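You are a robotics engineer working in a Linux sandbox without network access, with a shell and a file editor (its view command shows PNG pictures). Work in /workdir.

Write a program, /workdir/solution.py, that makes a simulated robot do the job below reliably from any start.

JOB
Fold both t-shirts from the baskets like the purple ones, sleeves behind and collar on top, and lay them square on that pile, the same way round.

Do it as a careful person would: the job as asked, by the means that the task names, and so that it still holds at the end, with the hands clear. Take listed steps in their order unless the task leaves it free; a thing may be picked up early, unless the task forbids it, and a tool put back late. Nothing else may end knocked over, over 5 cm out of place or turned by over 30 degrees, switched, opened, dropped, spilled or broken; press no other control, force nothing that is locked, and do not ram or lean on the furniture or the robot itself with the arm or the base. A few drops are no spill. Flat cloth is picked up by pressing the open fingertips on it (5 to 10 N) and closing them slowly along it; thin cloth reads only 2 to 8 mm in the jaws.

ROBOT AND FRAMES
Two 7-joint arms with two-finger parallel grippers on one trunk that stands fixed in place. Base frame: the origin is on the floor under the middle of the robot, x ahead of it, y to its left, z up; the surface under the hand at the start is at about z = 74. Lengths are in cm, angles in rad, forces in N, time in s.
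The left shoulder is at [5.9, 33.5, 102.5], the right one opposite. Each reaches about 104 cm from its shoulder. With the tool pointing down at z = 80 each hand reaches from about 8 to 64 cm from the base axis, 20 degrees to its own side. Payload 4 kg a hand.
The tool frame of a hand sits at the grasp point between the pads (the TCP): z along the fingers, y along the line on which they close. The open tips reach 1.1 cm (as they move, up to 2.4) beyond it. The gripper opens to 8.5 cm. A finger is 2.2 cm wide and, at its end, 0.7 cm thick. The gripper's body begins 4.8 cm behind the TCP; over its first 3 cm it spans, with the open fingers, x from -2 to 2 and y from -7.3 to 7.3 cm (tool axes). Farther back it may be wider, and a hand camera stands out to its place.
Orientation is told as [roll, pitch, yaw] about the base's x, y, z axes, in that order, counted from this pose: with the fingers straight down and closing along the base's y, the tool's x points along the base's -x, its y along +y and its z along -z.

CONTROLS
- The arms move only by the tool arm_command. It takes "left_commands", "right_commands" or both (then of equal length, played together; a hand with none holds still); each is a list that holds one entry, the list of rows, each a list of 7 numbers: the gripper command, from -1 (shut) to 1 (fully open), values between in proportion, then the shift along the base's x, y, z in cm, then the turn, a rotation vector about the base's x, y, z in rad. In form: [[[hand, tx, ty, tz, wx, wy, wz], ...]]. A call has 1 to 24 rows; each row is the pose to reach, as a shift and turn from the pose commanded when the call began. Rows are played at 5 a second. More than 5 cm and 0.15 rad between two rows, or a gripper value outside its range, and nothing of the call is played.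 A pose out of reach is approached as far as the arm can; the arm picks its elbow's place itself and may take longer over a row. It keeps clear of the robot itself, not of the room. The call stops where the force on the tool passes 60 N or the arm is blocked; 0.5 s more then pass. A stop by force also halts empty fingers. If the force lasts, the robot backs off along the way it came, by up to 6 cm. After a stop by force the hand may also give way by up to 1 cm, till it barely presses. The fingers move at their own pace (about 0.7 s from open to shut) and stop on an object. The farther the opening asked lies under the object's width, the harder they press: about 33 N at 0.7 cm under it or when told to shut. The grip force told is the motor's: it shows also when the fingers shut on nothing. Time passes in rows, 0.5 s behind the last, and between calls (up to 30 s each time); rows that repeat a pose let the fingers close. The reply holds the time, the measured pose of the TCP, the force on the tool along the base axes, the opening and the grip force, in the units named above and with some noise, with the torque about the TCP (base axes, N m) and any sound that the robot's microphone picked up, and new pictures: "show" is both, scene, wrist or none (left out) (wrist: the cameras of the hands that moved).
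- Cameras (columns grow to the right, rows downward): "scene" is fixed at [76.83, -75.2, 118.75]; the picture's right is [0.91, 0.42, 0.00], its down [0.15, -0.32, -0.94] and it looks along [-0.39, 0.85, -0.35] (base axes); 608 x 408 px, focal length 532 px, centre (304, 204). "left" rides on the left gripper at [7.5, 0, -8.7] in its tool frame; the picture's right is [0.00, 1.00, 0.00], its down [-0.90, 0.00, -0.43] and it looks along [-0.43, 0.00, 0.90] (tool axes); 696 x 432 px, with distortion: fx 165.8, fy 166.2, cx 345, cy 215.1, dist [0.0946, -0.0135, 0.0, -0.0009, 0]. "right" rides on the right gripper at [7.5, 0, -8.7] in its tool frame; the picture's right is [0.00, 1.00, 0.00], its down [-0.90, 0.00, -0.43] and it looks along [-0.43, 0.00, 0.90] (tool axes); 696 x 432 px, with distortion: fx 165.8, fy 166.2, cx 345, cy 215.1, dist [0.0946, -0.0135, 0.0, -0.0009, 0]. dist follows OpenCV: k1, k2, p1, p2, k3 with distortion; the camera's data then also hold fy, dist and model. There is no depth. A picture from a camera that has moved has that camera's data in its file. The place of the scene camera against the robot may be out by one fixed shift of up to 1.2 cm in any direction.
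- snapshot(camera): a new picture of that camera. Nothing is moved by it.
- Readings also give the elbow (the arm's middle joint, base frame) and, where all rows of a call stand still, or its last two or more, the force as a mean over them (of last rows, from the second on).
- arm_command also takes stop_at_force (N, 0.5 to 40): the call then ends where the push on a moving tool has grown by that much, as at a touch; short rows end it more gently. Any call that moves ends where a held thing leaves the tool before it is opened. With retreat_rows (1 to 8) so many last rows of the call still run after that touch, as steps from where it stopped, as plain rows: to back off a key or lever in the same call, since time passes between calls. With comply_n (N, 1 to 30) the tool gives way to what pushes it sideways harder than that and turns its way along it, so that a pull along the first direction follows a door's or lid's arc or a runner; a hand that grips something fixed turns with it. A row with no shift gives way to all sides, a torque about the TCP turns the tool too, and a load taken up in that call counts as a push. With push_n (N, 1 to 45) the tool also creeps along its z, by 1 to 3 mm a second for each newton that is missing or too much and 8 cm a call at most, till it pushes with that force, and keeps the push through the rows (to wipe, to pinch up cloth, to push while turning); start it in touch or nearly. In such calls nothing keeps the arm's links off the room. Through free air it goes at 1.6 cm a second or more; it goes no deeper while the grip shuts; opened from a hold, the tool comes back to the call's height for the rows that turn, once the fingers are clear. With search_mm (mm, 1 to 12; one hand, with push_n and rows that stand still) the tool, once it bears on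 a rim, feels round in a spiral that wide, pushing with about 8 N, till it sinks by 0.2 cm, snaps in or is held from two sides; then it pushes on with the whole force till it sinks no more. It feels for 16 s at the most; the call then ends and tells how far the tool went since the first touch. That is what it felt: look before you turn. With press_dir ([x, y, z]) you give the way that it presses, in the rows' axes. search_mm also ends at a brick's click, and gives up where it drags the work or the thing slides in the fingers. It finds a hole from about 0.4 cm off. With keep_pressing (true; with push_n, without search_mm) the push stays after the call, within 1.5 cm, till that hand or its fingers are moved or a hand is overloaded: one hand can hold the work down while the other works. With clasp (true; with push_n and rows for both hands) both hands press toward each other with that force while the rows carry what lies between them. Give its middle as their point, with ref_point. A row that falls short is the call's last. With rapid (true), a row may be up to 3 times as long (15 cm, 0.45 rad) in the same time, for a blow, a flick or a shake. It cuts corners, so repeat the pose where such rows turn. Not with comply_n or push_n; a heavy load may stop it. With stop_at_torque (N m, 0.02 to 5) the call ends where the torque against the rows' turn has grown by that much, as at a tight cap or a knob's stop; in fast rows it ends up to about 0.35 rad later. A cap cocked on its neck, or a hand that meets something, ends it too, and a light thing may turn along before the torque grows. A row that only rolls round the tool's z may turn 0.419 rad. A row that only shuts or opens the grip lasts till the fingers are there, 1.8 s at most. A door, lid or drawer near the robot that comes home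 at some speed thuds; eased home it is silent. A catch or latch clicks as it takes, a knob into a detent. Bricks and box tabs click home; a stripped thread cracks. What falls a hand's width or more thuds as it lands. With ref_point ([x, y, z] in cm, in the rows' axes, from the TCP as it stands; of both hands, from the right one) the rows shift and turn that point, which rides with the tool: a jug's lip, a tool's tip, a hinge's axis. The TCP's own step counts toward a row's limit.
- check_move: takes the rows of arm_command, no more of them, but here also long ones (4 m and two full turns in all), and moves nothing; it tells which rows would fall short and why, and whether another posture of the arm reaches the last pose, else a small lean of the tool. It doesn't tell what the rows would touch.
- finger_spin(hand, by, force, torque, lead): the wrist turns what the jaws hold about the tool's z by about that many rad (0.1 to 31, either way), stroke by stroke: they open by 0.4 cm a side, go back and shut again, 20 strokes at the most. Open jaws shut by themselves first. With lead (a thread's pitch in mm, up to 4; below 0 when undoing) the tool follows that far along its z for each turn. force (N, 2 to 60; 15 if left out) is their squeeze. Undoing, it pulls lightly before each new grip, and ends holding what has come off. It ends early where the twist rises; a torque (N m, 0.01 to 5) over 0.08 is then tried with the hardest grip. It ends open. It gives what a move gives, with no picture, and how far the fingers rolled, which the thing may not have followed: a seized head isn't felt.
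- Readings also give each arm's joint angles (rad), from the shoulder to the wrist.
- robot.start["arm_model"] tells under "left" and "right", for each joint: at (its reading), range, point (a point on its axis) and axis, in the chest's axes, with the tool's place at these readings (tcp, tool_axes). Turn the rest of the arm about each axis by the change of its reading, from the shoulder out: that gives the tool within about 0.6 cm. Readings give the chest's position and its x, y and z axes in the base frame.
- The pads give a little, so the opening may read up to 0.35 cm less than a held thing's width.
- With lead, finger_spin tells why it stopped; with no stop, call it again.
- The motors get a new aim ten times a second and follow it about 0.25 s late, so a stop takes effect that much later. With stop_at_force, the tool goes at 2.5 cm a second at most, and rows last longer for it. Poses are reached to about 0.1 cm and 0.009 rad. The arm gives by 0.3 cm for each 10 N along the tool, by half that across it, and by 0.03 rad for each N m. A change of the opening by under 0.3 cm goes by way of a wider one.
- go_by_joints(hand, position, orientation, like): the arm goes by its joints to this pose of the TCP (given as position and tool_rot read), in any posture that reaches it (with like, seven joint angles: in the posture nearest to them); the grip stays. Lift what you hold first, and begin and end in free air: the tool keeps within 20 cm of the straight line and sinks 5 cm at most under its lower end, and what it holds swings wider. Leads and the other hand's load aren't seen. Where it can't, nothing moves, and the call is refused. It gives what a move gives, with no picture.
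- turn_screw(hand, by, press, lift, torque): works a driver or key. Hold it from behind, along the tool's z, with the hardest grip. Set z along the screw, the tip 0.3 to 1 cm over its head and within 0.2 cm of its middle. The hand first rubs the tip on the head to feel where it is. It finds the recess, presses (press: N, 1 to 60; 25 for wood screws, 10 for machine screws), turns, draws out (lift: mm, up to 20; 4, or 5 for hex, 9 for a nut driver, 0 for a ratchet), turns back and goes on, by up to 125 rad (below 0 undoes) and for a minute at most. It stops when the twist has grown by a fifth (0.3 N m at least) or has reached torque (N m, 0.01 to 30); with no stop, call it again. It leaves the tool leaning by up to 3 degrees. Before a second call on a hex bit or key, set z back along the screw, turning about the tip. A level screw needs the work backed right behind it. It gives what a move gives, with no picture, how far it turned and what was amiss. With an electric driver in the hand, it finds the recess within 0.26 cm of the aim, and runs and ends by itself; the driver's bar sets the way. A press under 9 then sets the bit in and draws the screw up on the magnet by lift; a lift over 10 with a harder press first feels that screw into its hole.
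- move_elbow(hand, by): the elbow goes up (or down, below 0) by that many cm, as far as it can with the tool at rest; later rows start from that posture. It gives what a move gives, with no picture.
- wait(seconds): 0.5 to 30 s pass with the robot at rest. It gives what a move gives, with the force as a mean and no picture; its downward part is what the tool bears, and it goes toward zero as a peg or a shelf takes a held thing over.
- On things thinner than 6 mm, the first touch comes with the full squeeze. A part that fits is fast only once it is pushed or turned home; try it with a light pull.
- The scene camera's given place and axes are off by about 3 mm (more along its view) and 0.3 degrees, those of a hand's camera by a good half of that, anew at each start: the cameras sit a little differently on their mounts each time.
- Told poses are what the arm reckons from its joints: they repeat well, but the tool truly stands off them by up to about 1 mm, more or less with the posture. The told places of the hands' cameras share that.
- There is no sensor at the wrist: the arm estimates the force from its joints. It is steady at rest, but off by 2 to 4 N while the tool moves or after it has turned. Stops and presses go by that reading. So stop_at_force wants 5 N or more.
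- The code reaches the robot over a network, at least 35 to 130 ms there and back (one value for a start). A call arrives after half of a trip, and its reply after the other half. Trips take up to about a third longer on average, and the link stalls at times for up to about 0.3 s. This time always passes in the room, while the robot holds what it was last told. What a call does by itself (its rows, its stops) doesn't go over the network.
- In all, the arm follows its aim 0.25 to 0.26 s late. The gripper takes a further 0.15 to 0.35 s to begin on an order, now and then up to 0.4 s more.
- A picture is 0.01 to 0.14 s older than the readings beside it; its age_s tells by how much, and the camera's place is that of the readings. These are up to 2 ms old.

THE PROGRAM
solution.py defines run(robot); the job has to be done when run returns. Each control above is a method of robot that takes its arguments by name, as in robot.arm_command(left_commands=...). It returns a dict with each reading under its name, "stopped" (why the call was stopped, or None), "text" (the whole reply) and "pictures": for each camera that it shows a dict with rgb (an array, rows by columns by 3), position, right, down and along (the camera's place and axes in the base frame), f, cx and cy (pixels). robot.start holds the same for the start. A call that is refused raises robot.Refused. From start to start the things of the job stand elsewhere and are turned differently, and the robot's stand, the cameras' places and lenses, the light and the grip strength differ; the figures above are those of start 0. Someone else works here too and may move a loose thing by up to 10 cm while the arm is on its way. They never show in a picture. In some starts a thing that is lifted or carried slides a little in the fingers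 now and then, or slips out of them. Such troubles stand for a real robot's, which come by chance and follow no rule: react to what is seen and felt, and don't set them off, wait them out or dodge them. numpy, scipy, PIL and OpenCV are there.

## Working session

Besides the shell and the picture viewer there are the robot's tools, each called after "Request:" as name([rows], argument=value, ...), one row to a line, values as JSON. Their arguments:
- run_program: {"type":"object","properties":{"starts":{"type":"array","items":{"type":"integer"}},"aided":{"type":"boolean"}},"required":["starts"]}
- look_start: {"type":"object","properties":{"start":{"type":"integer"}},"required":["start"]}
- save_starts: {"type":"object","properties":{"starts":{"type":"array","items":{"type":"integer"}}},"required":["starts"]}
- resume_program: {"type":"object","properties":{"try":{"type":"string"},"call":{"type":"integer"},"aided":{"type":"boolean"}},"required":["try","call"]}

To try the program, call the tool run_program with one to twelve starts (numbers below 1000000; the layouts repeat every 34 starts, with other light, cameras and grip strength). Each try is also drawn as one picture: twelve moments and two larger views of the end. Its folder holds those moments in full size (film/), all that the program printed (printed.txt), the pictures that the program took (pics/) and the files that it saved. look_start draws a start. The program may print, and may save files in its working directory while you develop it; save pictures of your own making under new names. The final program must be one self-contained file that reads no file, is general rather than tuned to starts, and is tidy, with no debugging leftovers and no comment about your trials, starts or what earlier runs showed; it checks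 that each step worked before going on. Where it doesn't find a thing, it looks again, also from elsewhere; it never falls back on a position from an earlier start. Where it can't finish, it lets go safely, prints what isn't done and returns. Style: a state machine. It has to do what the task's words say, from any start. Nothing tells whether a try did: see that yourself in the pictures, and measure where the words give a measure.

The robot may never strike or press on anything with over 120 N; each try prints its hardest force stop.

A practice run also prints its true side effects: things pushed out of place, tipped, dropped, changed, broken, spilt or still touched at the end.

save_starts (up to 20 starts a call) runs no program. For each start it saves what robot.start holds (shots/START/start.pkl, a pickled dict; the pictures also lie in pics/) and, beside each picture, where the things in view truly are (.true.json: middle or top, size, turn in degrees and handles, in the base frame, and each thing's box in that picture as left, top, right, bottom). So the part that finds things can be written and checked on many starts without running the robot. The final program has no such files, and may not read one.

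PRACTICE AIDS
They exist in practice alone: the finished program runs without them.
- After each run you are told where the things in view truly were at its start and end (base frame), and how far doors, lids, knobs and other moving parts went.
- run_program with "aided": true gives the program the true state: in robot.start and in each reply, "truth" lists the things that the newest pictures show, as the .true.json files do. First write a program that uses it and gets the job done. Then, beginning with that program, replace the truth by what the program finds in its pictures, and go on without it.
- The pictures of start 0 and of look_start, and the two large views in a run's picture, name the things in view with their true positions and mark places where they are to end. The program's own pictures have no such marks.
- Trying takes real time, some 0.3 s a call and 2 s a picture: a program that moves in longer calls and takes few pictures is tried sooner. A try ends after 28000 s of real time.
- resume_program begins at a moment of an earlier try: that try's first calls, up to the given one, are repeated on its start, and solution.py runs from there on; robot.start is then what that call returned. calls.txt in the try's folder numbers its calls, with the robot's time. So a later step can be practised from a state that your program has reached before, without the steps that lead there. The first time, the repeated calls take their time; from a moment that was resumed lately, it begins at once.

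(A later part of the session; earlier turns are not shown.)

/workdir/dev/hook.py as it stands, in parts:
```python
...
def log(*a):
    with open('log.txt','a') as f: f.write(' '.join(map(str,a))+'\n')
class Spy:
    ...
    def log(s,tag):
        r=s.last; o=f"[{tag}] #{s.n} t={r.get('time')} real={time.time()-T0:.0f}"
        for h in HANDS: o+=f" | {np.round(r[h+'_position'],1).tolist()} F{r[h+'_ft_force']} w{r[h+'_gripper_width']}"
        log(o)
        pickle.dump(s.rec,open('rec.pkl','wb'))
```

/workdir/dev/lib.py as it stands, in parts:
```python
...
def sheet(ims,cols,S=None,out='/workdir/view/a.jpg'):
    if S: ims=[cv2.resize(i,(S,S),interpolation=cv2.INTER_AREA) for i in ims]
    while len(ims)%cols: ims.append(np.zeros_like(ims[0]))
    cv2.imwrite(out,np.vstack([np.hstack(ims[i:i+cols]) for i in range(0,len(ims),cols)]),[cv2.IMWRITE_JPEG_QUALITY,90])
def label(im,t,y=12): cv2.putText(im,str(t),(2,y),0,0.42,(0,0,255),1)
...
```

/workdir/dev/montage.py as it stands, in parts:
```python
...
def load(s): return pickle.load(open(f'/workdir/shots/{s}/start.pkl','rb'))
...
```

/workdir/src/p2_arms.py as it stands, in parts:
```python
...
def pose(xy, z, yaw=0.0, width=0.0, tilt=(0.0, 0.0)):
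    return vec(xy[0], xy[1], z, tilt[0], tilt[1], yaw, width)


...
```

Request:
run_program(starts=[442,444,446,449,450,451,454,460,465,469,472,473], aided=true)

```text
start 442: the program ran to its end; ended at 280 s after 138 calls; force stops 0; side effects: none; picture: runs/016_start442/film.png
truly, at the start (base frame, cm): yellow t-shirt middle [53.0, 54.7, 77.0], its own corners (two of the hem, then the upper outer ends) [[51.2, 55.4, 74.5], [54.7, 49.6, 74.5], [56.9, 46.0, 74.9], [46.3, 61.9, 74.5]], the middle of its top edge [53.1, 43.2, 74.5], 24% lying open; orange t-shirt middle [62.5, -17.4, 77.0], its own corners (two of the hem, then the upper outer ends) [[64.0, -18.5, 74.5], [62.1, -12.0, 74.5], [60.9, -8.0, 74.9], [67.1, -26.0, 74.5]], the middle of its top edge [65.3, -6.2, 74.5], 24% lying open; cream basket middle [53.7, 53.1, 76.0], turned -90.0 degrees; grey basket middle [62.2, -15.6, 76.0], turned -104.0 degrees
truly, at the end (base frame, cm): yellow t-shirt middle [84.8, 45.9, 79.5], its own corners (two of the hem, then the upper outer ends) [[93.2, 53.2, 79.1], [92.6, 39.9, 79.2], [87.5, 39.0, 79.4], [84.5, 50.6, 79.0]], the middle of its top edge [96.7, 46.7, 78.0], 32% lying open; orange t-shirt middle [55.6, -24.4, 76.9], its own corners (two of the hem, then the upper outer ends) [[57.3, -25.2, 74.5], [53.9, -19.4, 74.5], [51.7, -15.7, 74.9], [62.1, -31.7, 74.5]], the middle of its top edge [55.5, -12.9, 74.5], 24% lying open; folded purple t-shirt middle [85.0, 45.3, 77.1], turned -90.0 degrees; folded purple t-shirt middle [86.1, 44.9, 75.0], turned -93.0 degrees; cream basket middle [53.7, 53.1, 76.0], turned -89.0 degrees
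truly, parts that move: pink kit box inner wall turns from 90 (shut) to 0 (open) degrees: 0 at the start, 0 to 0 on the way, 0 at the end; pink kit box wall top turns from 90 (shut) to 0 (open) degrees: -0 at the start, -0 to -0 on the way, -0 at the end; pink kit box front wall turns from 90 (shut) to 0 (open) degrees: -0 at the start, -0 to -0 on the way, -0 at the end; pink kit box right front ear turns from 90 (shut) to 0 (open) degrees: -0 at the start, -0 to -0 on the way, -0 at the end; pink kit box right side turns from 90 (shut) to 0 (open) degrees: -0 at the start, -0 to -0 on the way, -0 at the end; pink kit box left front ear turns from 90 (shut) to 0 (open) degrees: -0 at the start, -0 to -0 on the way, -0 at the end

start 444: the program ran to its end; ended at 255 s after 108 calls; force stops 0; side effects: none; picture: runs/016_start444/film.png
truly, at the start (base frame, cm): yellow t-shirt middle [59.7, 35.8, 77.0], its own corners (two of the hem, then the upper outer ends) [[58.1, 36.9, 74.5], [60.4, 30.5, 74.5], [61.9, 26.5, 74.9], [54.5, 44.2, 74.5]], the middle of its top edge [57.7, 24.5, 74.5], 24% lying open; orange t-shirt middle [61.1, -39.0, 77.0], its own corners (two of the hem, then the upper outer ends) [[62.9, -39.5, 74.5], [58.7, -34.2, 74.5], [56.1, -30.9, 74.9], [68.6, -45.3, 74.5]], the middle of its top edge [59.4, -27.6, 74.5], 24% lying open; cream basket middle [60.1, 34.1, 76.0], turned -101.0 degrees; grey basket middle [60.1, -37.5, 76.0], turned -82.0 degrees
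truly, at the end (base frame, cm): yellow t-shirt middle [64.6, -8.0, 74.8], its own corners (two of the hem, then the upper outer ends) [[52.8, 11.2, 74.8], [75.0, 11.2, 74.3], [63.1, -8.6, 74.5], [50.2, -24.9, 75.2]], the middle of its top edge [71.6, -24.8, 74.3], 71% lying open; orange t-shirt middle [60.1, -45.8, 76.9], its own corners (two of the hem, then the upper outer ends) [[61.8, -46.6, 74.5], [58.4, -40.7, 74.5], [56.3, -37.1, 74.9], [66.6, -53.1, 74.5]], the middle of its top edge [60.1, -34.3, 74.5], 24% lying open
truly, parts that move: pink kit box inner wall turns from 90 (shut) to 0 (open) degrees: 0 at the start, 0 to 0 on the way, 0 at the end; pink kit box wall top turns from 90 (shut) to 0 (open) degrees: -0 at the start, -0 to -0 on the way, -0 at the end; pink kit box right front ear turns from 90 (shut) to 0 (open) degrees: -0 at the start, -0 to -0 on the way, -0 at the end; pink kit box front wall turns from 90 (shut) to 0 (open) degrees: -0 at the start, -0 to -0 on the way, -0 at the end; pink kit box left front ear turns from 90 (shut) to 0 (open) degrees: -0 at the start, -0 to -0 on the way, -0 at the end

start 446: the program ran to its end; ended at 235 s after 102 calls; force stops 0; side effects: none; picture: runs/016_start446/film.png
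truly, at the start (base frame, cm): yellow t-shirt middle [39.0, 36.3, 77.0], its own corners (two of the hem, then the upper outer ends) [[37.3, 37.2, 74.5], [40.2, 31.1, 74.5], [42.0, 27.3, 74.9], [33.1, 44.2, 74.5]], the middle of its top edge [38.0, 24.8, 74.5], 24% lying open; orange t-shirt middle [50.0, -33.0, 77.0], its own corners (two of the hem, then the upper outer ends) [[51.6, -34.2, 74.5], [49.4, -27.7, 74.5], [48.1, -23.7, 74.9], [55.0, -41.5, 74.5]], the middle of its top edge [52.3, -21.8, 74.5], 23% lying open; cream basket middle [39.6, 34.6, 76.0], turned -95.0 degrees; folded purple t-shirt middle [69.5, 34.6, 77.1], turned -89.0 degrees; grey basket middle [49.6, -31.3, 76.0], turned -102.0 degrees; folded purple t-shirt middle [70.5, 35.0, 75.0], turned -91.0 degrees
truly, at the end (base frame, cm): yellow t-shirt middle [55.8, -3.0, 74.5], its own corners (two of the hem, then the upper outer ends) [[70.7, 12.0, 75.2], [71.6, -18.3, 75.9], [44.6, -25.7, 74.4], [43.7, 19.1, 74.3]], the middle of its top edge [36.0, -2.8, 74.2], 87% lying open; orange t-shirt middle [40.5, -43.5, 76.9], its own corners (two of the hem, then the upper outer ends) [[42.3, -44.3, 74.5], [38.8, -38.4, 74.5], [36.6, -34.8, 74.9], [47.1, -50.8, 74.5]], the middle of its top edge [40.4, -32.0, 74.5], 24% lying open
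truly, parts that move: pink kit box inner wall turns from 90 (shut) to 0 (open) degrees: 0 at the start, 0 to 0 on the way, 0 at the end; pink kit box wall top turns from 90 (shut) to 0 (open) degrees: -0 at the start, -0 to -0 on the way, -0 at the end; pink kit box front wall turns from 90 (shut) to 0 (open) degrees: -0 at the start, -0 to -0 on the way, -0 at the end; pink kit box right front ear turns from 90 (shut) to 0 (open) degrees: -0 at the start, -0 to -0 on the way, -0 at the end; pink kit box left front ear turns from 90 (shut) to 0 (open) degrees: -0 at the start, -0 to -0 on the way, -0 at the end

start 449: the program ran to its end; ended at 365 s after 165 calls; force stops 1, the hardest at 63 N; side effects: club pile was pushed out of place; picture: runs/016_start449/film.png
truly, at the start (base frame, cm): yellow t-shirt middle [38.1, 72.6, 77.0], its own corners (two of the hem, then the upper outer ends) [[36.3, 73.3, 74.5], [39.8, 67.5, 74.5], [42.0, 63.9, 74.9], [31.4, 79.8, 74.5]], the middle of its top edge [38.2, 61.1, 74.5], 24% lying open; orange t-shirt middle [36.6, 5.3, 77.0], its own corners (two of the hem, then the upper outer ends) [[38.3, 4.6, 74.5], [34.7, 10.3, 74.5], [32.4, 13.9, 74.9], [43.4, -1.7, 74.5]], the middle of its top edge [36.0, 16.8, 74.5], 24% lying open; grey basket middle [35.8, 6.9, 76.0], turned -88.0 degrees; folded purple t-shirt middle [64.5, 69.6, 77.1], turned -89.0 degrees; folded purple t-shirt middle [65.5, 70.0, 75.0], turned -91.0 degrees; cream basket middle [38.8, 71.0, 76.0], turned -90.0 degrees; pink kit box inner wall middle [36.2, -28.1, 74.1], turned to 0.0 degrees (shut 90.0, open 0.0); pink kit box wall top middle [36.2, -30.9, 74.1], turned to -0.0 degrees (shut 90.0, open 0.0);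 pink kit box front wall middle [36.2, -33.7, 74.1], turned to -0.0 degrees (shut 90.0, open 0.0)
truly, at the end (base frame, cm): yellow t-shirt middle [39.6, 36.2, 74.6], its own corners (two of the hem, then the upper outer ends) [[61.0, 51.8, 74.2], [60.4, 21.3, 74.7], [30.7, 12.2, 75.5], [31.4, 52.9, 76.6]], the middle of its top edge [37.3, 37.2, 74.9], 76% lying open; orange t-shirt middle [34.8, -6.7, 77.0], its own corners (two of the hem, then the upper outer ends) [[36.6, -7.5, 74.5], [33.1, -1.6, 74.5], [31.0, 2.0, 74.9], [41.4, -14.0, 74.5]], the middle of its top edge [34.8, 4.8, 74.5], 24% lying open; grey basket middle [34.1, -5.1, 76.0], turned -90.0 degrees
truly, parts that move: pink kit box inner wall turns from 90 (shut) to 0 (open) degrees: 0 at the start, 0 to 0 on the way, 0 at the end; pink kit box wall top turns from 90 (shut) to 0 (open) degrees: -0 at the start, -0 to -0 on the way, -0 at the end; pink kit box front wall turns from 90 (shut) to 0 (open) degrees: -0 at the start, -0 to -0 on the way, -0 at the end; pink kit box right front ear turns from 90 (shut) to 0 (open) degrees: -0 at the start, -0 to -0 on the way, -0 at the end; pink kit box left front ear turns from 90 (shut) to 0 (open) degrees: -0 at the start, -0 to -0 on the way, -0 at the end; pink kit box left side turns from 90 (shut) to 0 (open) degrees: -0 at the start, -0 to -0 on the way, -0 at the end; pink kit box left back ear turns from 90 (shut) to 0 (open) degrees: 0 at the start, 0 to 0 on the way, 0 at the end; pink kit box back wall turns from 90 (shut) to 0 (open) degrees: -0 at the start, -0 to -0 on the way, -0 at the end

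start 450: the program ran to its end; ended at 331 s after 162 calls; force stops 0; side effects: none; picture: runs/016_start450/film.png
truly, at the start (base frame, cm): yellow t-shirt middle [59.6, 65.7, 77.0], its own corners (two of the hem, then the upper outer ends) [[57.8, 66.4, 74.5], [61.2, 60.6, 74.5], [63.3, 56.9, 74.9], [53.0, 73.0, 74.5]], the middle of its top edge [59.6, 54.2, 74.5], 24% lying open; orange t-shirt middle [72.2, -6.8, 77.0], its own corners (two of the hem, then the upper outer ends) [[74.0, -7.6, 74.5], [70.8, -1.7, 74.5], [68.8, 2.1, 74.9], [78.6, -14.3, 74.5]], the middle of its top edge [72.6, 4.7, 74.5], 24% lying open; cream basket middle [60.3, 64.0, 76.0], turned -90.0 degrees
truly, at the end (base frame, cm): yellow t-shirt middle [90.8, 62.8, 79.3], its own corners (two of the hem, then the upper outer ends) [[101.9, 70.7, 76.9], [97.4, 53.4, 78.7], [91.9, 57.7, 79.4], [95.6, 69.2, 79.6]], the middle of its top edge [102.8, 61.9, 77.6], 31% lying open; orange t-shirt middle [59.8, -13.4, 76.9], its own corners (two of the hem, then the upper outer ends) [[61.5, -14.2, 74.5], [58.1, -8.4, 74.5], [55.9, -4.7, 74.9], [66.4, -20.7, 74.5]], the middle of its top edge [59.7, -1.9, 74.5], 24% lying open; folded purple t-shirt middle [90.4, 60.7, 77.1], turned -99.0 degrees; cream basket middle [60.3, 64.0, 76.0], turned -90.0 degrees; folded purple t-shirt middle [91.5, 59.8, 75.0], turned -103.0 degrees
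truly, parts that move: pink kit box inner wall turns from 90 (shut) to 0 (open) degrees: 0 at the start, 0 to 0 on the way, 0 at the end; pink kit box wall top turns from 90 (shut) to 0 (open) degrees: -0 at the start, -0 to -0 on the way, -0 at the end; pink kit box front wall turns from 90 (shut) to 0 (open) degrees: -0 at the start, -0 to -0 on the way, -0 at the end; pink kit box right front ear turns from 90 (shut) to 0 (open) degrees: -0 at the start, -0 to -0 on the way, -0 at the end; pink kit box left front ear turns from 90 (shut) to 0 (open) degrees: -0 at the start, -0 to -0 on the way, -0 at the end; pink kit box right side turns from 90 (shut) to 0 (open) degrees: -0 at the start, -0 to -0 on the way, -0 at the end; pink kit box right back ear turns from 90 (shut) to 0 (open) degrees: 0 at the start, 0 to 0 on the way, 0 at the end; pink kit box back wall turns from 90 (shut) to 0 (open) degrees: -0 at the start, -0 to -0 on the way, -0 at the end

start 451: the program ran to its end; ended at 220 s after 103 calls; force stops 0; side effects: none; picture: runs/016_start451/film.png
truly, at the start (base frame, cm): yellow t-shirt middle [58.3, 34.6, 77.0], its own corners (two of the hem, then the upper outer ends) [[56.5, 35.4, 74.5], [59.9, 29.5, 74.5], [62.1, 25.9, 74.9], [51.7, 41.9, 74.5]], the middle of its top edge [58.3, 23.1, 74.5], 24% lying open; orange t-shirt middle [69.0, -36.3, 77.0], its own corners (two of the hem, then the upper outer ends) [[70.1, -37.9, 74.5], [70.2, -31.1, 74.5], [70.2, -26.9, 74.9], [70.9, -45.9, 74.5]], the middle of its top edge [74.9, -26.4, 74.5], 24% lying open; cream basket middle [59.0, 33.0, 76.0], turned -90.0 degrees
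truly, at the end (base frame, cm): yellow t-shirt middle [84.0, 30.1, 79.2], its own corners (two of the hem, then the upper outer ends) [[89.1, 40.9, 74.2], [90.7, 20.0, 75.9], [89.3, 22.0, 78.8], [87.9, 34.9, 78.9]], the middle of its top edge [96.5, 31.0, 77.2], 35% lying open; orange t-shirt middle [54.9, -44.7, 76.9], its own corners (two of the hem, then the upper outer ends) [[56.6, -45.4, 74.5], [53.1, -39.6, 74.5], [51.0, -36.0, 74.9], [61.5, -52.0, 74.5]], the middle of its top edge [54.8, -33.2, 74.5], 24% lying open; folded purple t-shirt middle [84.5, 29.5, 77.1], turned -89.0 degrees; folded purple t-shirt middle [85.5, 29.9, 75.0], turned -91.0 degrees; cream basket middle [59.0, 33.0, 76.0], turned -90.0 degrees; grey basket middle [54.1, -43.1, 76.0], turned -90.0 degrees; pink kit box inner wall middle [56.2, -68.1, 74.1], turned to 0.0 degrees (shut 90.0, open 0.0); pink kit box right front ear middle [46.0, -73.7, 74.1], turned to -0.0 degrees (shut 90.0, open 0.0); pink kit box wall top middle [56.2, -70.9, 74.1], turned to -0.0 degrees (shut 90.0, open 0.0)
truly, parts that move: pink kit box inner wall turns from 90 (shut) to 0 (open) degrees: 0 at the start, 0 to 0 on the way, 0 at the end; pink kit box wall top turns from 90 (shut) to 0 (open) degrees: -0 at the start, -0 to -0 on the way, -0 at the end; pink kit box front wall turns from 90 (shut) to 0 (open) degrees: -0 at the start, -0 to -0 on the way, -0 at the end; pink kit box right front ear turns from 90 (shut) to 0 (open) degrees: -0 at the start, -0 to -0 on the way, -0 at the end

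start 454: the program ran to its end; ended at 327 s after 163 calls; force stops 2, the hardest at 72 N; side effects: club pile was pushed out of place; picture: runs/016_start454/film.png
truly, at the start (base frame, cm): yellow t-shirt middle [43.7, 53.3, 77.0], its own corners (two of the hem, then the upper outer ends) [[42.1, 54.3, 74.5], [44.7, 48.0, 74.5], [46.3, 44.1, 74.9], [38.2, 61.4, 74.5]], the middle of its top edge [42.2, 41.9, 74.5], 24% lying open; orange t-shirt middle [50.7, -20.2, 77.0], its own corners (two of the hem, then the upper outer ends) [[52.5, -20.9, 74.5], [48.9, -15.2, 74.5], [46.6, -11.6, 74.9], [57.5, -27.3, 74.5]], the middle of its top edge [50.4, -8.7, 74.5], 24% lying open; cream basket middle [44.2, 51.6, 76.0], turned -98.0 degrees; grey basket middle [49.9, -18.6, 76.0], turned -89.0 degrees
truly, at the end (base frame, cm): yellow t-shirt middle [74.7, 46.3, 79.3], its own corners (two of the hem, then the upper outer ends) [[81.6, 54.3, 78.9], [82.4, 34.9, 78.7], [79.1, 44.8, 78.9], [76.6, 50.6, 79.5]], the middle of its top edge [87.0, 46.1, 77.3], 33% lying open; orange t-shirt middle [44.9, -27.1, 76.9], its own corners (two of the hem, then the upper outer ends) [[46.6, -27.9, 74.5], [43.2, -22.1, 74.5], [41.0, -18.4, 74.9], [51.5, -34.4, 74.5]], the middle of its top edge [44.8, -15.6, 74.5], 24% lying open; folded purple t-shirt middle [74.8, 45.1, 77.1], turned -90.0 degrees; folded purple t-shirt middle [75.7, 44.8, 75.0], turned -92.0 degrees; pink kit box inner wall middle [46.2, -48.1, 74.1], turned to 0.0 degrees (shut 90.0, open 0.0); pink kit box wall top middle [46.2, -50.9, 74.1], turned to -0.0 degrees (shut 90.0, open 0.0); pink kit box front wall middle [46.2, -53.7, 74.1], turned to -0.0 degrees (shut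 90.0, open 0.0); pink kit box right front ear middle [36.1, -53.7, 74.1], turned to -0.0 degrees (shut 90.0, open 0.0); pink kit box left front ear middle [56.4, -53.7, 74.1], turned to -0.0 degrees (shut 90.0, open 0.0); grey basket middle [44.1, -25.5, 76.0], turned -90.0 degrees; pink kit box middle [46.2, -64.4, 74.1], turned -180.0 degrees; pink kit box right side middle [36.1, -64.4, 74.1], turned to -0.0 degrees (shut 90.0, open 0.0); bead pot middle [64.2, -54.0, 74.8], turned -90.0 degrees; pink kit box left side middle [56.4, -64.4, 74.1], turned to -0.0 degrees (shut 90.0, open 0.0); bead pot middle [64.2, -61.5, 74.8], turned -90.0 degrees
truly, parts that move: pink kit box inner wall turns from 90 (shut) to 0 (open) degrees: 0 at the start, 0 to 0 on the way, 0 at the end; pink kit box wall top turns from 90 (shut) to 0 (open) degrees: -0 at the start, -0 to -0 on the way, -0 at the end; pink kit box front wall turns from 90 (shut) to 0 (open) degrees: -0 at the start, -0 to -0 on the way, -0 at the end; pink kit box right front ear turns from 90 (shut) to 0 (open) degrees: -0 at the start, -0 to -0 on the way, -0 at the end; pink kit box left front ear turns from 90 (shut) to 0 (open) degrees: -0 at the start, -0 to -0 on the way, -0 at the end; pink kit box right side turns from 90 (shut) to 0 (open) degrees: -0 at the start, -0 to -0 on the way, -0 at the end; pink kit box left side turns from 90 (shut) to 0 (open) degrees: -0 at the start, -0 to -0 on the way, -0 at the end

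start 460: the program ran to its end; ended at 316 s after 131 calls; force stops 0; side effects: club basket was pushed out of place; picture: runs/016_start460/film.png
truly, at the start (base frame, cm): yellow t-shirt middle [64.7, 53.4, 77.0], its own corners (two of the hem, then the upper outer ends) [[63.0, 54.3, 74.5], [66.0, 48.2, 74.5], [67.9, 44.5, 74.9], [58.6, 61.1, 74.5]], the middle of its top edge [63.9, 41.9, 74.5], 24% lying open; orange t-shirt middle [86.4, -27.2, 77.0], its own corners (two of the hem, then the upper outer ends) [[88.2, -27.9, 74.5], [84.5, -22.2, 74.5], [82.2, -18.7, 74.9], [93.3, -34.2, 74.5]], the middle of its top edge [85.8, -15.7, 74.5], 24% lying open; cream basket middle [65.3, 51.8, 76.0], turned -94.0 degrees
truly, at the end (base frame, cm): yellow t-shirt middle [68.2, 10.9, 75.3], its own corners (two of the hem, then the upper outer ends) [[70.0, 15.3, 74.2], [51.4, 24.7, 76.2], [54.8, -0.3, 75.8], [80.6, 4.5, 74.5]], the middle of its top edge [72.5, -2.7, 74.2], 57% lying open; orange t-shirt middle [65.8, -27.2, 76.9], its own corners (two of the hem, then the upper outer ends) [[67.5, -28.0, 74.5], [64.0, -22.2, 74.5], [61.8, -18.5, 74.9], [72.4, -34.5, 74.5]], the middle of its top edge [65.6, -15.7, 74.5], 24% lying open; grey basket middle [65.0, -25.6, 76.0], turned -90.0 degrees
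truly, parts that move: pink kit box inner wall turns from 90 (shut) to 0 (open) degrees: 0 at the start, 0 to 0 on the way, 0 at the end; pink kit box wall top turns from 90 (shut) to 0 (open) degrees: -0 at the start, -0 to -0 on the way, -0 at the end; pink kit box left front ear turns from 90 (shut) to 0 (open) degrees: -0 at the start, -0 to -0 on the way, -0 at the end; pink kit box front wall turns from 90 (shut) to 0 (open) degrees: -0 at the start, -0 to -0 on the way, -0 at the end; pink kit box right front ear turns from 90 (shut) to 0 (open) degrees: -0 at the start, -0 to -0 on the way, -0 at the end; pink kit box right side turns from 90 (shut) to 0 (open) degrees: -0 at the start, -0 to -0 on the way, -0 at the end

start 465: the program ran to its end; ended at 283 s after 140 calls; force stops 0; side effects: none; picture: runs/016_start465/film.png
truly, at the start (base frame, cm): yellow t-shirt middle [37.7, 37.8, 77.0], its own corners (two of the hem, then the upper outer ends) [[35.9, 38.5, 74.5], [39.8, 32.9, 74.5], [42.2, 29.4, 74.9], [30.6, 44.6, 74.5]], the middle of its top edge [38.6, 26.4, 74.5], 24% lying open; orange t-shirt middle [42.1, -33.8, 77.0], its own corners (two of the hem, then the upper outer ends) [[43.8, -34.7, 74.5], [40.9, -28.7, 74.5], [39.0, -24.9, 74.9], [48.1, -41.6, 74.5]], the middle of its top edge [43.0, -22.4, 74.5], 24% lying open; cream basket middle [38.6, 36.3, 76.0], turned -86.0 degrees; grey basket middle [41.5, -32.2, 76.0], turned -95.0 degrees; folded purple t-shirt middle [69.5, 34.5, 77.1], turned -89.0 degrees; folded purple t-shirt middle [70.5, 34.9, 75.0], turned -91.0 degrees
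truly, at the end (base frame, cm): yellow t-shirt middle [69.1, 34.6, 79.5], its own corners (two of the hem, then the upper outer ends) [[76.6, 44.3, 78.5], [75.4, 30.3, 79.9], [71.3, 24.4, 79.3], [73.3, 37.9, 78.8]], the middle of its top edge [81.3, 33.3, 77.8], 32% lying open; orange t-shirt middle [40.3, -42.1, 76.9], its own corners (two of the hem, then the upper outer ends) [[42.0, -42.8, 74.5], [38.6, -37.0, 74.5], [36.4, -33.4, 74.9], [46.9, -49.3, 74.5]], the middle of its top edge [40.2, -30.6, 74.5], 24% lying open; folded purple t-shirt middle [69.5, 34.5, 77.1], turned -89.0 degrees; folded purple t-shirt middle [70.5, 34.9, 75.0], turned -91.0 degrees; cream basket middle [38.6, 36.3, 76.0], turned -86.0 degrees; grey basket middle [39.5, -40.5, 76.0], turned -90.0 degrees; pink kit box inner wall middle [41.2, -63.1, 74.1], turned to 0.0 degrees (shut 90.0, open 0.0); pink kit box wall top middle [41.2, -65.9, 74.1], turned to -0.0 degrees (shut 90.0, open 0.0); pink kit box front wall middle [41.2, -68.8, 74.1], turned to -0.0 degrees (shut 90.0, open 0.0); pink kit box left front ear middle [51.4, -68.7, 74.1], turned to -0.0 degrees (shut 90.0, open 0.0); pink kit box right front ear middle [31.0, -68.7, 74.1], turned to -0.0 degrees (shut 90.0, open 0.0); bead pot middle [59.2, -69.0, 74.8], turned -90.0 degrees
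truly, parts that move: pink kit box inner wall turns from 90 (shut) to 0 (open) degrees: 0 at the start, 0 to 0 on the way, 0 at the end; pink kit box wall top turns from 90 (shut) to 0 (open) degrees: -0 at the start, -0 to -0 on the way, -0 at the end; pink kit box front wall turns from 90 (shut) to 0 (open) degrees: -0 at the start, -0 to -0 on the way, -0 at the end; pink kit box right front ear turns from 90 (shut) to 0 (open) degrees: -0 at the start, -0 to -0 on the way, -0 at the end; pink kit box left front ear turns from 90 (shut) to 0 (open) degrees: -0 at the start, -0 to -0 on the way, -0 at the end

start 469: the program ran to its end; ended at 263 s after 135 calls; force stops 0; side effects: club pile was pushed out of place; picture: runs/016_start469/film.png
truly, at the start (base frame, cm): yellow t-shirt middle [60.2, 35.9, 77.0], its own corners (two of the hem, then the upper outer ends) [[58.6, 37.0, 74.5], [60.7, 30.6, 74.5], [62.0, 26.5, 74.9], [55.3, 44.4, 74.5]], the middle of its top edge [57.7, 24.6, 74.5], 24% lying open; orange t-shirt middle [81.7, -40.6, 77.0], its own corners (two of the hem, then the upper outer ends) [[82.9, -42.2, 74.5], [82.7, -35.4, 74.5], [82.6, -31.2, 74.9], [84.0, -50.2, 74.5]], the middle of its top edge [87.2, -30.5, 74.5], 24% lying open; cream basket middle [60.5, 34.1, 76.0], turned -102.0 degrees
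truly, at the end (base frame, cm): yellow t-shirt middle [89.6, 31.6, 79.4], its own corners (two of the hem, then the upper outer ends) [[93.8, 40.2, 76.9], [93.0, 23.2, 78.4], [94.0, 25.3, 78.8], [93.0, 36.3, 78.7]], the middle of its top edge [102.9, 30.3, 76.1], 35% lying open; orange t-shirt middle [59.5, -45.2, 76.9], its own corners (two of the hem, then the upper outer ends) [[61.2, -46.0, 74.5], [57.8, -40.1, 74.5], [55.6, -36.5, 74.9], [66.1, -52.5, 74.5]], the middle of its top edge [59.4, -33.7, 74.5], 24% lying open; folded purple t-shirt middle [90.6, 29.8, 77.1], turned -96.0 degrees; cream basket middle [60.5, 34.1, 76.0], turned -102.0 degrees; folded purple t-shirt middle [91.6, 29.0, 75.0], turned -97.0 degrees
truly, parts that move: pink kit box inner wall turns from 90 (shut) to 0 (open) degrees: 0 at the start, 0 to 0 on the way, 0 at the end; pink kit box wall top turns from 90 (shut) to 0 (open) degrees: -0 at the start, -0 to -0 on the way, -0 at the end; pink kit box left front ear turns from 90 (shut) to 0 (open) degrees: -0 at the start, -0 to -0 on the way, -0 at the end; pink kit box front wall turns from 90 (shut) to 0 (open) degrees: -0 at the start, -0 to -0 on the way, -0 at the end; pink kit box right front ear turns from 90 (shut) to 0 (open) degrees: -0 at the start, -0 to -0 on the way, -0 at the end

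start 472: the program ran to its end; ended at 316 s after 153 calls; force stops 0; side effects: none; picture: runs/016_start472/film.png
truly, at the start (base frame, cm): yellow t-shirt middle [36.0, 80.0, 77.0], its own corners (two of the hem, then the upper outer ends) [[34.1, 80.5, 74.5], [38.4, 75.3, 74.5], [41.1, 72.0, 74.9], [28.3, 86.2, 74.5]], the middle of its top edge [37.8, 68.7, 74.5], 24% lying open; orange t-shirt middle [41.0, 8.3, 77.0], its own corners (two of the hem, then the upper outer ends) [[42.7, 7.6, 74.5], [39.3, 13.4, 74.5], [37.1, 17.0, 74.9], [47.6, 1.1, 74.5]], the middle of its top edge [40.9, 19.8, 74.5], 24% lying open; grey basket middle [40.2, 9.9, 76.0], turned -90.0 degrees; cream basket middle [37.0, 78.6, 76.0], turned -81.0 degrees; pink kit box inner wall middle [36.2, -18.1, 74.1], turned to 0.0 degrees (shut 90.0, open 0.0); pink kit box wall top middle [36.2, -20.9, 74.1], turned to -0.0 degrees (shut 90.0, open 0.0); folded purple t-shirt middle [64.5, 79.5, 77.1], turned -89.0 degrees; pink kit box front wall middle [36.2, -23.8, 74.1], turned to -0.0 degrees (shut 90.0, open 0.0); folded purple t-shirt middle [65.5, 79.9, 75.0], turned -91.0 degrees; pink kit box left front ear middle [46.4, -23.7, 74.1], turned to -0.0 degrees (shut 90.0, open 0.0); pink kit box right front ear middle [26.0, -23.7, 74.1], turned to -0.0 degrees (shut 90.0, open 0.0); bead pot middle [54.2, -24.0, 74.8], turned -90.0 degrees
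truly, at the end (base frame, cm): yellow t-shirt middle [62.4, 76.9, 79.7], its own corners (two of the hem, then the upper outer ends) [[69.2, 84.4, 78.4], [68.0, 68.9, 78.8], [66.5, 73.5, 78.7], [66.6, 83.7, 79.5]], the middle of its top edge [75.2, 77.5, 77.4], 31% lying open; orange t-shirt middle [34.6, 0.1, 77.0], its own corners (two of the hem, then the upper outer ends) [[36.3, -0.7, 74.5], [32.9, 5.2, 74.5], [30.8, 8.8, 74.9], [41.2, -7.2, 74.5]], the middle of its top edge [34.5, 11.6, 74.5], 24% lying open; folded purple t-shirt middle [63.1, 75.8, 77.1], turned -81.0 degrees; folded purple t-shirt middle [64.3, 76.1, 75.0], turned -85.0 degrees; cream basket middle [37.0, 78.6, 76.0], turned -81.0 degrees
truly, parts that move: pink kit box inner wall turns from 90 (shut) to 0 (open) degrees: 0 at the start, 0 to 0 on the way, 0 at the end; pink kit box wall top turns from 90 (shut) to 0 (open) degrees: -0 at the start, -0 to -0 on the way, -0 at the end; pink kit box front wall turns from 90 (shut) to 0 (open) degrees: -0 at the start, -0 to -0 on the way, -0 at the end; pink kit box left front ear turns from 90 (shut) to 0 (open) degrees: -0 at the start, -0 to -0 on the way, -0 at the end; pink kit box right front ear turns from 90 (shut) to 0 (open) degrees: -0 at the start, -0 to -0 on the way, -0 at the end; pink kit box left back ear turns from 90 (shut) to 0 (open) degrees: 0 at the start, 0 to 0 on the way, 0 at the end; pink kit box back wall turns from 90 (shut) to 0 (open) degrees: -0 at the start, -0 to -0 on the way, -0 at the end; pink kit box left lid wing turns from 90 (shut) to 0 (open) degrees: 0 at the start, 0 to 0 on the way, 0 at the end

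start 473: the program ran to its end; ended at 240 s after 105 calls; force stops 0; side effects: none; picture: runs/016_start473/film.png
truly, at the start (base frame, cm): yellow t-shirt middle [39.1, 36.6, 77.0], its own corners (two of the hem, then the upper outer ends) [[37.3, 37.3, 74.5], [41.1, 31.7, 74.5], [43.5, 28.2, 74.9], [32.1, 43.5, 74.5]], the middle of its top edge [39.9, 25.1, 74.5], 24% lying open; orange t-shirt middle [44.7, -40.3, 77.0], its own corners (two of the hem, then the upper outer ends) [[46.3, -41.4, 74.5], [44.0, -35.1, 74.5], [42.6, -31.1, 74.9], [49.8, -48.8, 74.5]], the middle of its top edge [46.8, -29.0, 74.5], 24% lying open; cream basket middle [40.0, 35.1, 76.0], turned -86.0 degrees; folded purple t-shirt middle [69.5, 34.6, 77.1], turned -89.0 degrees; folded purple t-shirt middle [70.5, 35.0, 75.0], turned -91.0 degrees
truly, at the end (base frame, cm): yellow t-shirt middle [56.9, -2.8, 74.7], its own corners (two of the hem, then the upper outer ends) [[70.5, -18.1, 74.9], [70.8, 11.1, 76.2], [49.8, 16.4, 74.1], [46.4, -22.7, 74.9]], the middle of its top edge [37.9, -3.0, 74.7], 78% lying open; orange t-shirt middle [40.0, -42.9, 76.9], its own corners (two of the hem, then the upper outer ends) [[41.8, -43.7, 74.5], [38.3, -37.9, 74.5], [36.2, -34.2, 74.9], [46.6, -50.2, 74.5]], the middle of its top edge [39.9, -31.4, 74.5], 24% lying open
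truly, parts that move: pink kit box inner wall turns from 90 (shut) to 0 (open) degrees: 0 at the start, 0 to 0 on the way, 0 at the end; pink kit box wall top turns from 90 (shut) to 0 (open) degrees: -0 at the start, -0 to -0 on the way, -0 at the end; pink kit box front wall turns from 90 (shut) to 0 (open) degrees: -0 at the start, -0 to -0 on the way, -0 at the end; pink kit box left front ear turns from 90 (shut) to 0 (open) degrees: -0 at the start, -0 to -0 on the way, -0 at the end; pink kit box right front ear turns from 90 (shut) to 0 (open) degrees: -0 at the start, -0 to -0 on the way, -0 at the end
```

```bash
cd /workdir/runs; cat > /workdir/dev/brief.sh <<'E'
#!/bin/bash
cd /workdir/runs
for d in $1_start*; do echo "=== ${d#*start}: $(grep '^\[' $d/log.txt | awk '{printf "%s ", $1}' | sed 's/\[inspect\] //g; s/lay_by_//g; s/[][]//g; s/survey make_room next_shirt //') $(tail -1 $d/log.txt | cut -d'|' -f1)"; grep 'TROUBLE\|Error\|LIMIT' $d/log.txt | sed 's/Trouble//; s/; the commanded pose.*\(["'"'"']\))/\1/' | cut -c1-${2:-170}; done
E
chmod +x /workdir/dev/brief.sh; /workdir/dev/brief.sh 016; grep -h elbow 016_start444/log.txt | cut -c1-330 | head -2; grep -h TRUTH 016_start442/log.txt | cut -c1-900
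```

```text
=== 442: one_end two_ends hem fold_sides fold_across fetch_pile stack check_stack return_pile next_shirt end  [end] #138 t=280.0 real=1573 
=== 444: one_end two_ends two_ends recover one_end two_ends two_ends two_ends two_ends hem end  [end] #108 t=255.1 real=1477 
TROUBLE lay_by_two_ends ('the fingers shut on nothing') [[72, -3, 81, 9, -3, -17, 4], [57, -27, 82, -7, -9, 53, 4]]
LIMIT
=== 446: one_end two_ends two_ends hem two_ends hem hem hem hem end  [end] #102 t=234.8 real=1411 
LIMIT
=== 449: one_end two_ends hem fold_sides fold_across fetch_pile recover return_pile one_end two_ends two_ends two_ends hem end  [end] #165 t=364.4 real=1710 
TROUBLE fetch_pile ('stopped in row 3 (left hand): the force on the tool passed its limit at 63 N (the readings are from after the stop)' [[64, 52, 76, -1, -16, -41, 0], 
LIMIT
=== 450: one_end two_ends hem fold_sides fold_across fetch_pile stack check_stack return_pile next_shirt end  [end] #162 t=330.7 real=1634 
=== 451: one_end two_ends hem fold_sides fold_across fetch_pile stack check_stack next_shirt end  [end] #103 t=220.2 real=1385 
=== 454: one_end two_ends hem fold_sides fold_across fetch_pile stack check_stack recover return_pile recover return_pile one_end recover one_end end  [end] #163 t=326.7 real=1616 
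TROUBLE check_stack ('the shirt is not on the pile') [[66, 54, 105, 13, 0, 0, 8], [58, 23, 104, 24, 15, 0, 8]]
TROUBLE return_pile ('the pile would not go back to its place') [[74, 34, 85, 6, 15, -75, 0], [48, -5, 104, 20, 44, 62, 8]]
TROUBLE lay_by_one_end ('stopped in row 14 (left hand): the force on the tool passed its limit at 72 N (the readings are from after the stop)' [[96, 28, 90, 51, -10, -15,
TROUBLE lay_by_one_end ('stopped in row 16 (left hand): the force on the tool passed its limit at 63 N (the readings are from after the stop)' [[96, 27, 92, 61, -7, 5, 3]
=== 460: one_end two_ends hem fold_sides fold_across recover one_end two_ends two_ends two_ends two_ends end  [end] #131 t=315.8 real=1859 
TROUBLE fold_across ("the folded shirt is not square or not of the pile's size") [[58, 24, 101, 9, 0, 0, 8], [58, 2, 101, 9, 0, 0, 8]]
LIMIT
=== 465: survey recover one_end two_ends two_ends two_ends hem fold_sides fold_across fetch_pile stack check_stack next_shirt end  [end] #140 t=282.4 real=1524 
TROUBLE survey ('the pile and the two baskets were not all found') [[53, 24, 110, 15, 0, 0, 8], [53, -16, 110, 15, 0, 0, 8]]
=== 469: one_end two_ends hem fold_sides fold_across fetch_pile stack check_stack return_pile next_shirt end  [end] #135 t=262.5 real=1469 
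=== 472: one_end two_ends hem fold_sides fold_across fetch_pile stack check_stack return_pile next_shirt end  [end] #153 t=315.7 real=1538 
=== 473: one_end two_ends recover one_end two_ends two_ends two_ends hem hem hem end  [end] #105 t=239.8 real=1317 
TROUBLE lay_by_two_ends ('the fingers shut on nothing') [[32, 11, 81, 0, 0, -45, 4], [60, -19, 81, 0, 0, 82, 4]]
LIMIT
   elbow -3 ([13.0, 30.19, 143.91], 6.2) [13.19, 17.79, 141.12] 10.0 [51.94, 24.44, 112.24] time: 10.0 left_position: [51.94, 24.44, 112.24] left_tool_rot: [0.003, 0.263, -3.14] left_ft_force: [1.1, 2.0, -5.5] left_moment: [-0.25, 0.1, -0.09] left_gripper_width: 8.51 left_finger_force: 0.0 l
   elbow 15 ([13.19, 17.79, 141.12], 10.0) [12.51, 26.69, 143.59] 12.0 [51.94, 24.48, 112.26] time: 12.0 left_position: [51.94, 24.48, 112.26] left_tool_rot: [0.003, 0.263, -3.138] left_ft_force: [0.4, -0.5, -4.2] left_moment: [0.15, 0.15, -0.05] left_gripper_width: 8.51 left_finger_force: 0.1
   TRUTH [{'name': 'yellow t-shirt', 'centre': [84.2, 26.0, 79.5], 'corners': [[73.6, 34.4, 79.7], [75.5, 15.4, 79.9], [96.2, 17.7, 78.4], [94.3, 37.0, 79.4]], 'top_z': 81.4, 'own_corners': [[92.1, 33.7, 79.2], [92.4, 20.7, 79.1], [87.3, 19.3, 79.5], [83.6, 30.4, 79.0]], 'lies_open': 0.31, 'neck': [96.1, 27.4, 78.0]}, {'name': 'folded purple t-shirt', 'centre': [84.5, 25.7, 77.1], 'size': [18.9, 22.9, 2.1], 'yaw': -87.0, 'tilt': 0, 'foot_top_z': [76.1, 78.2]}, {'name': 'folded purple t-shirt', 'centre': [85.7, 27.0, 75.0], 'size': [18.9, 22.9, 2.1], 'yaw': -90.0, 'tilt': 0, 'foot_top_z': [73.8, 76.2]}]
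```

```bash
cd /workdir/dev; cat > v12.py <<'E'
from lib import *
def loads(f):
    p=pickle.load(open(f[:-4]+'.pkl','rb')); p['rgb']=cv2.imread(f)[:,:,::-1].copy(); return p
if __name__=='__main__':
  ims=[]
  for f in sorted(glob.glob(f'/workdir/runs/{sys.argv[1]}_start*/s_?5_left.png')):
    p=loads(f); im=cv2.imread(f)[0:300,195:495]; im=cv2.resize(im,(450,450),interpolation=cv2.INTER_CUBIC); label(im,f.split('start')[1][:9]); ims.append(im)
  sheet(ims,4)
E
python3 v12.py 016
```

```text
(no output)
```

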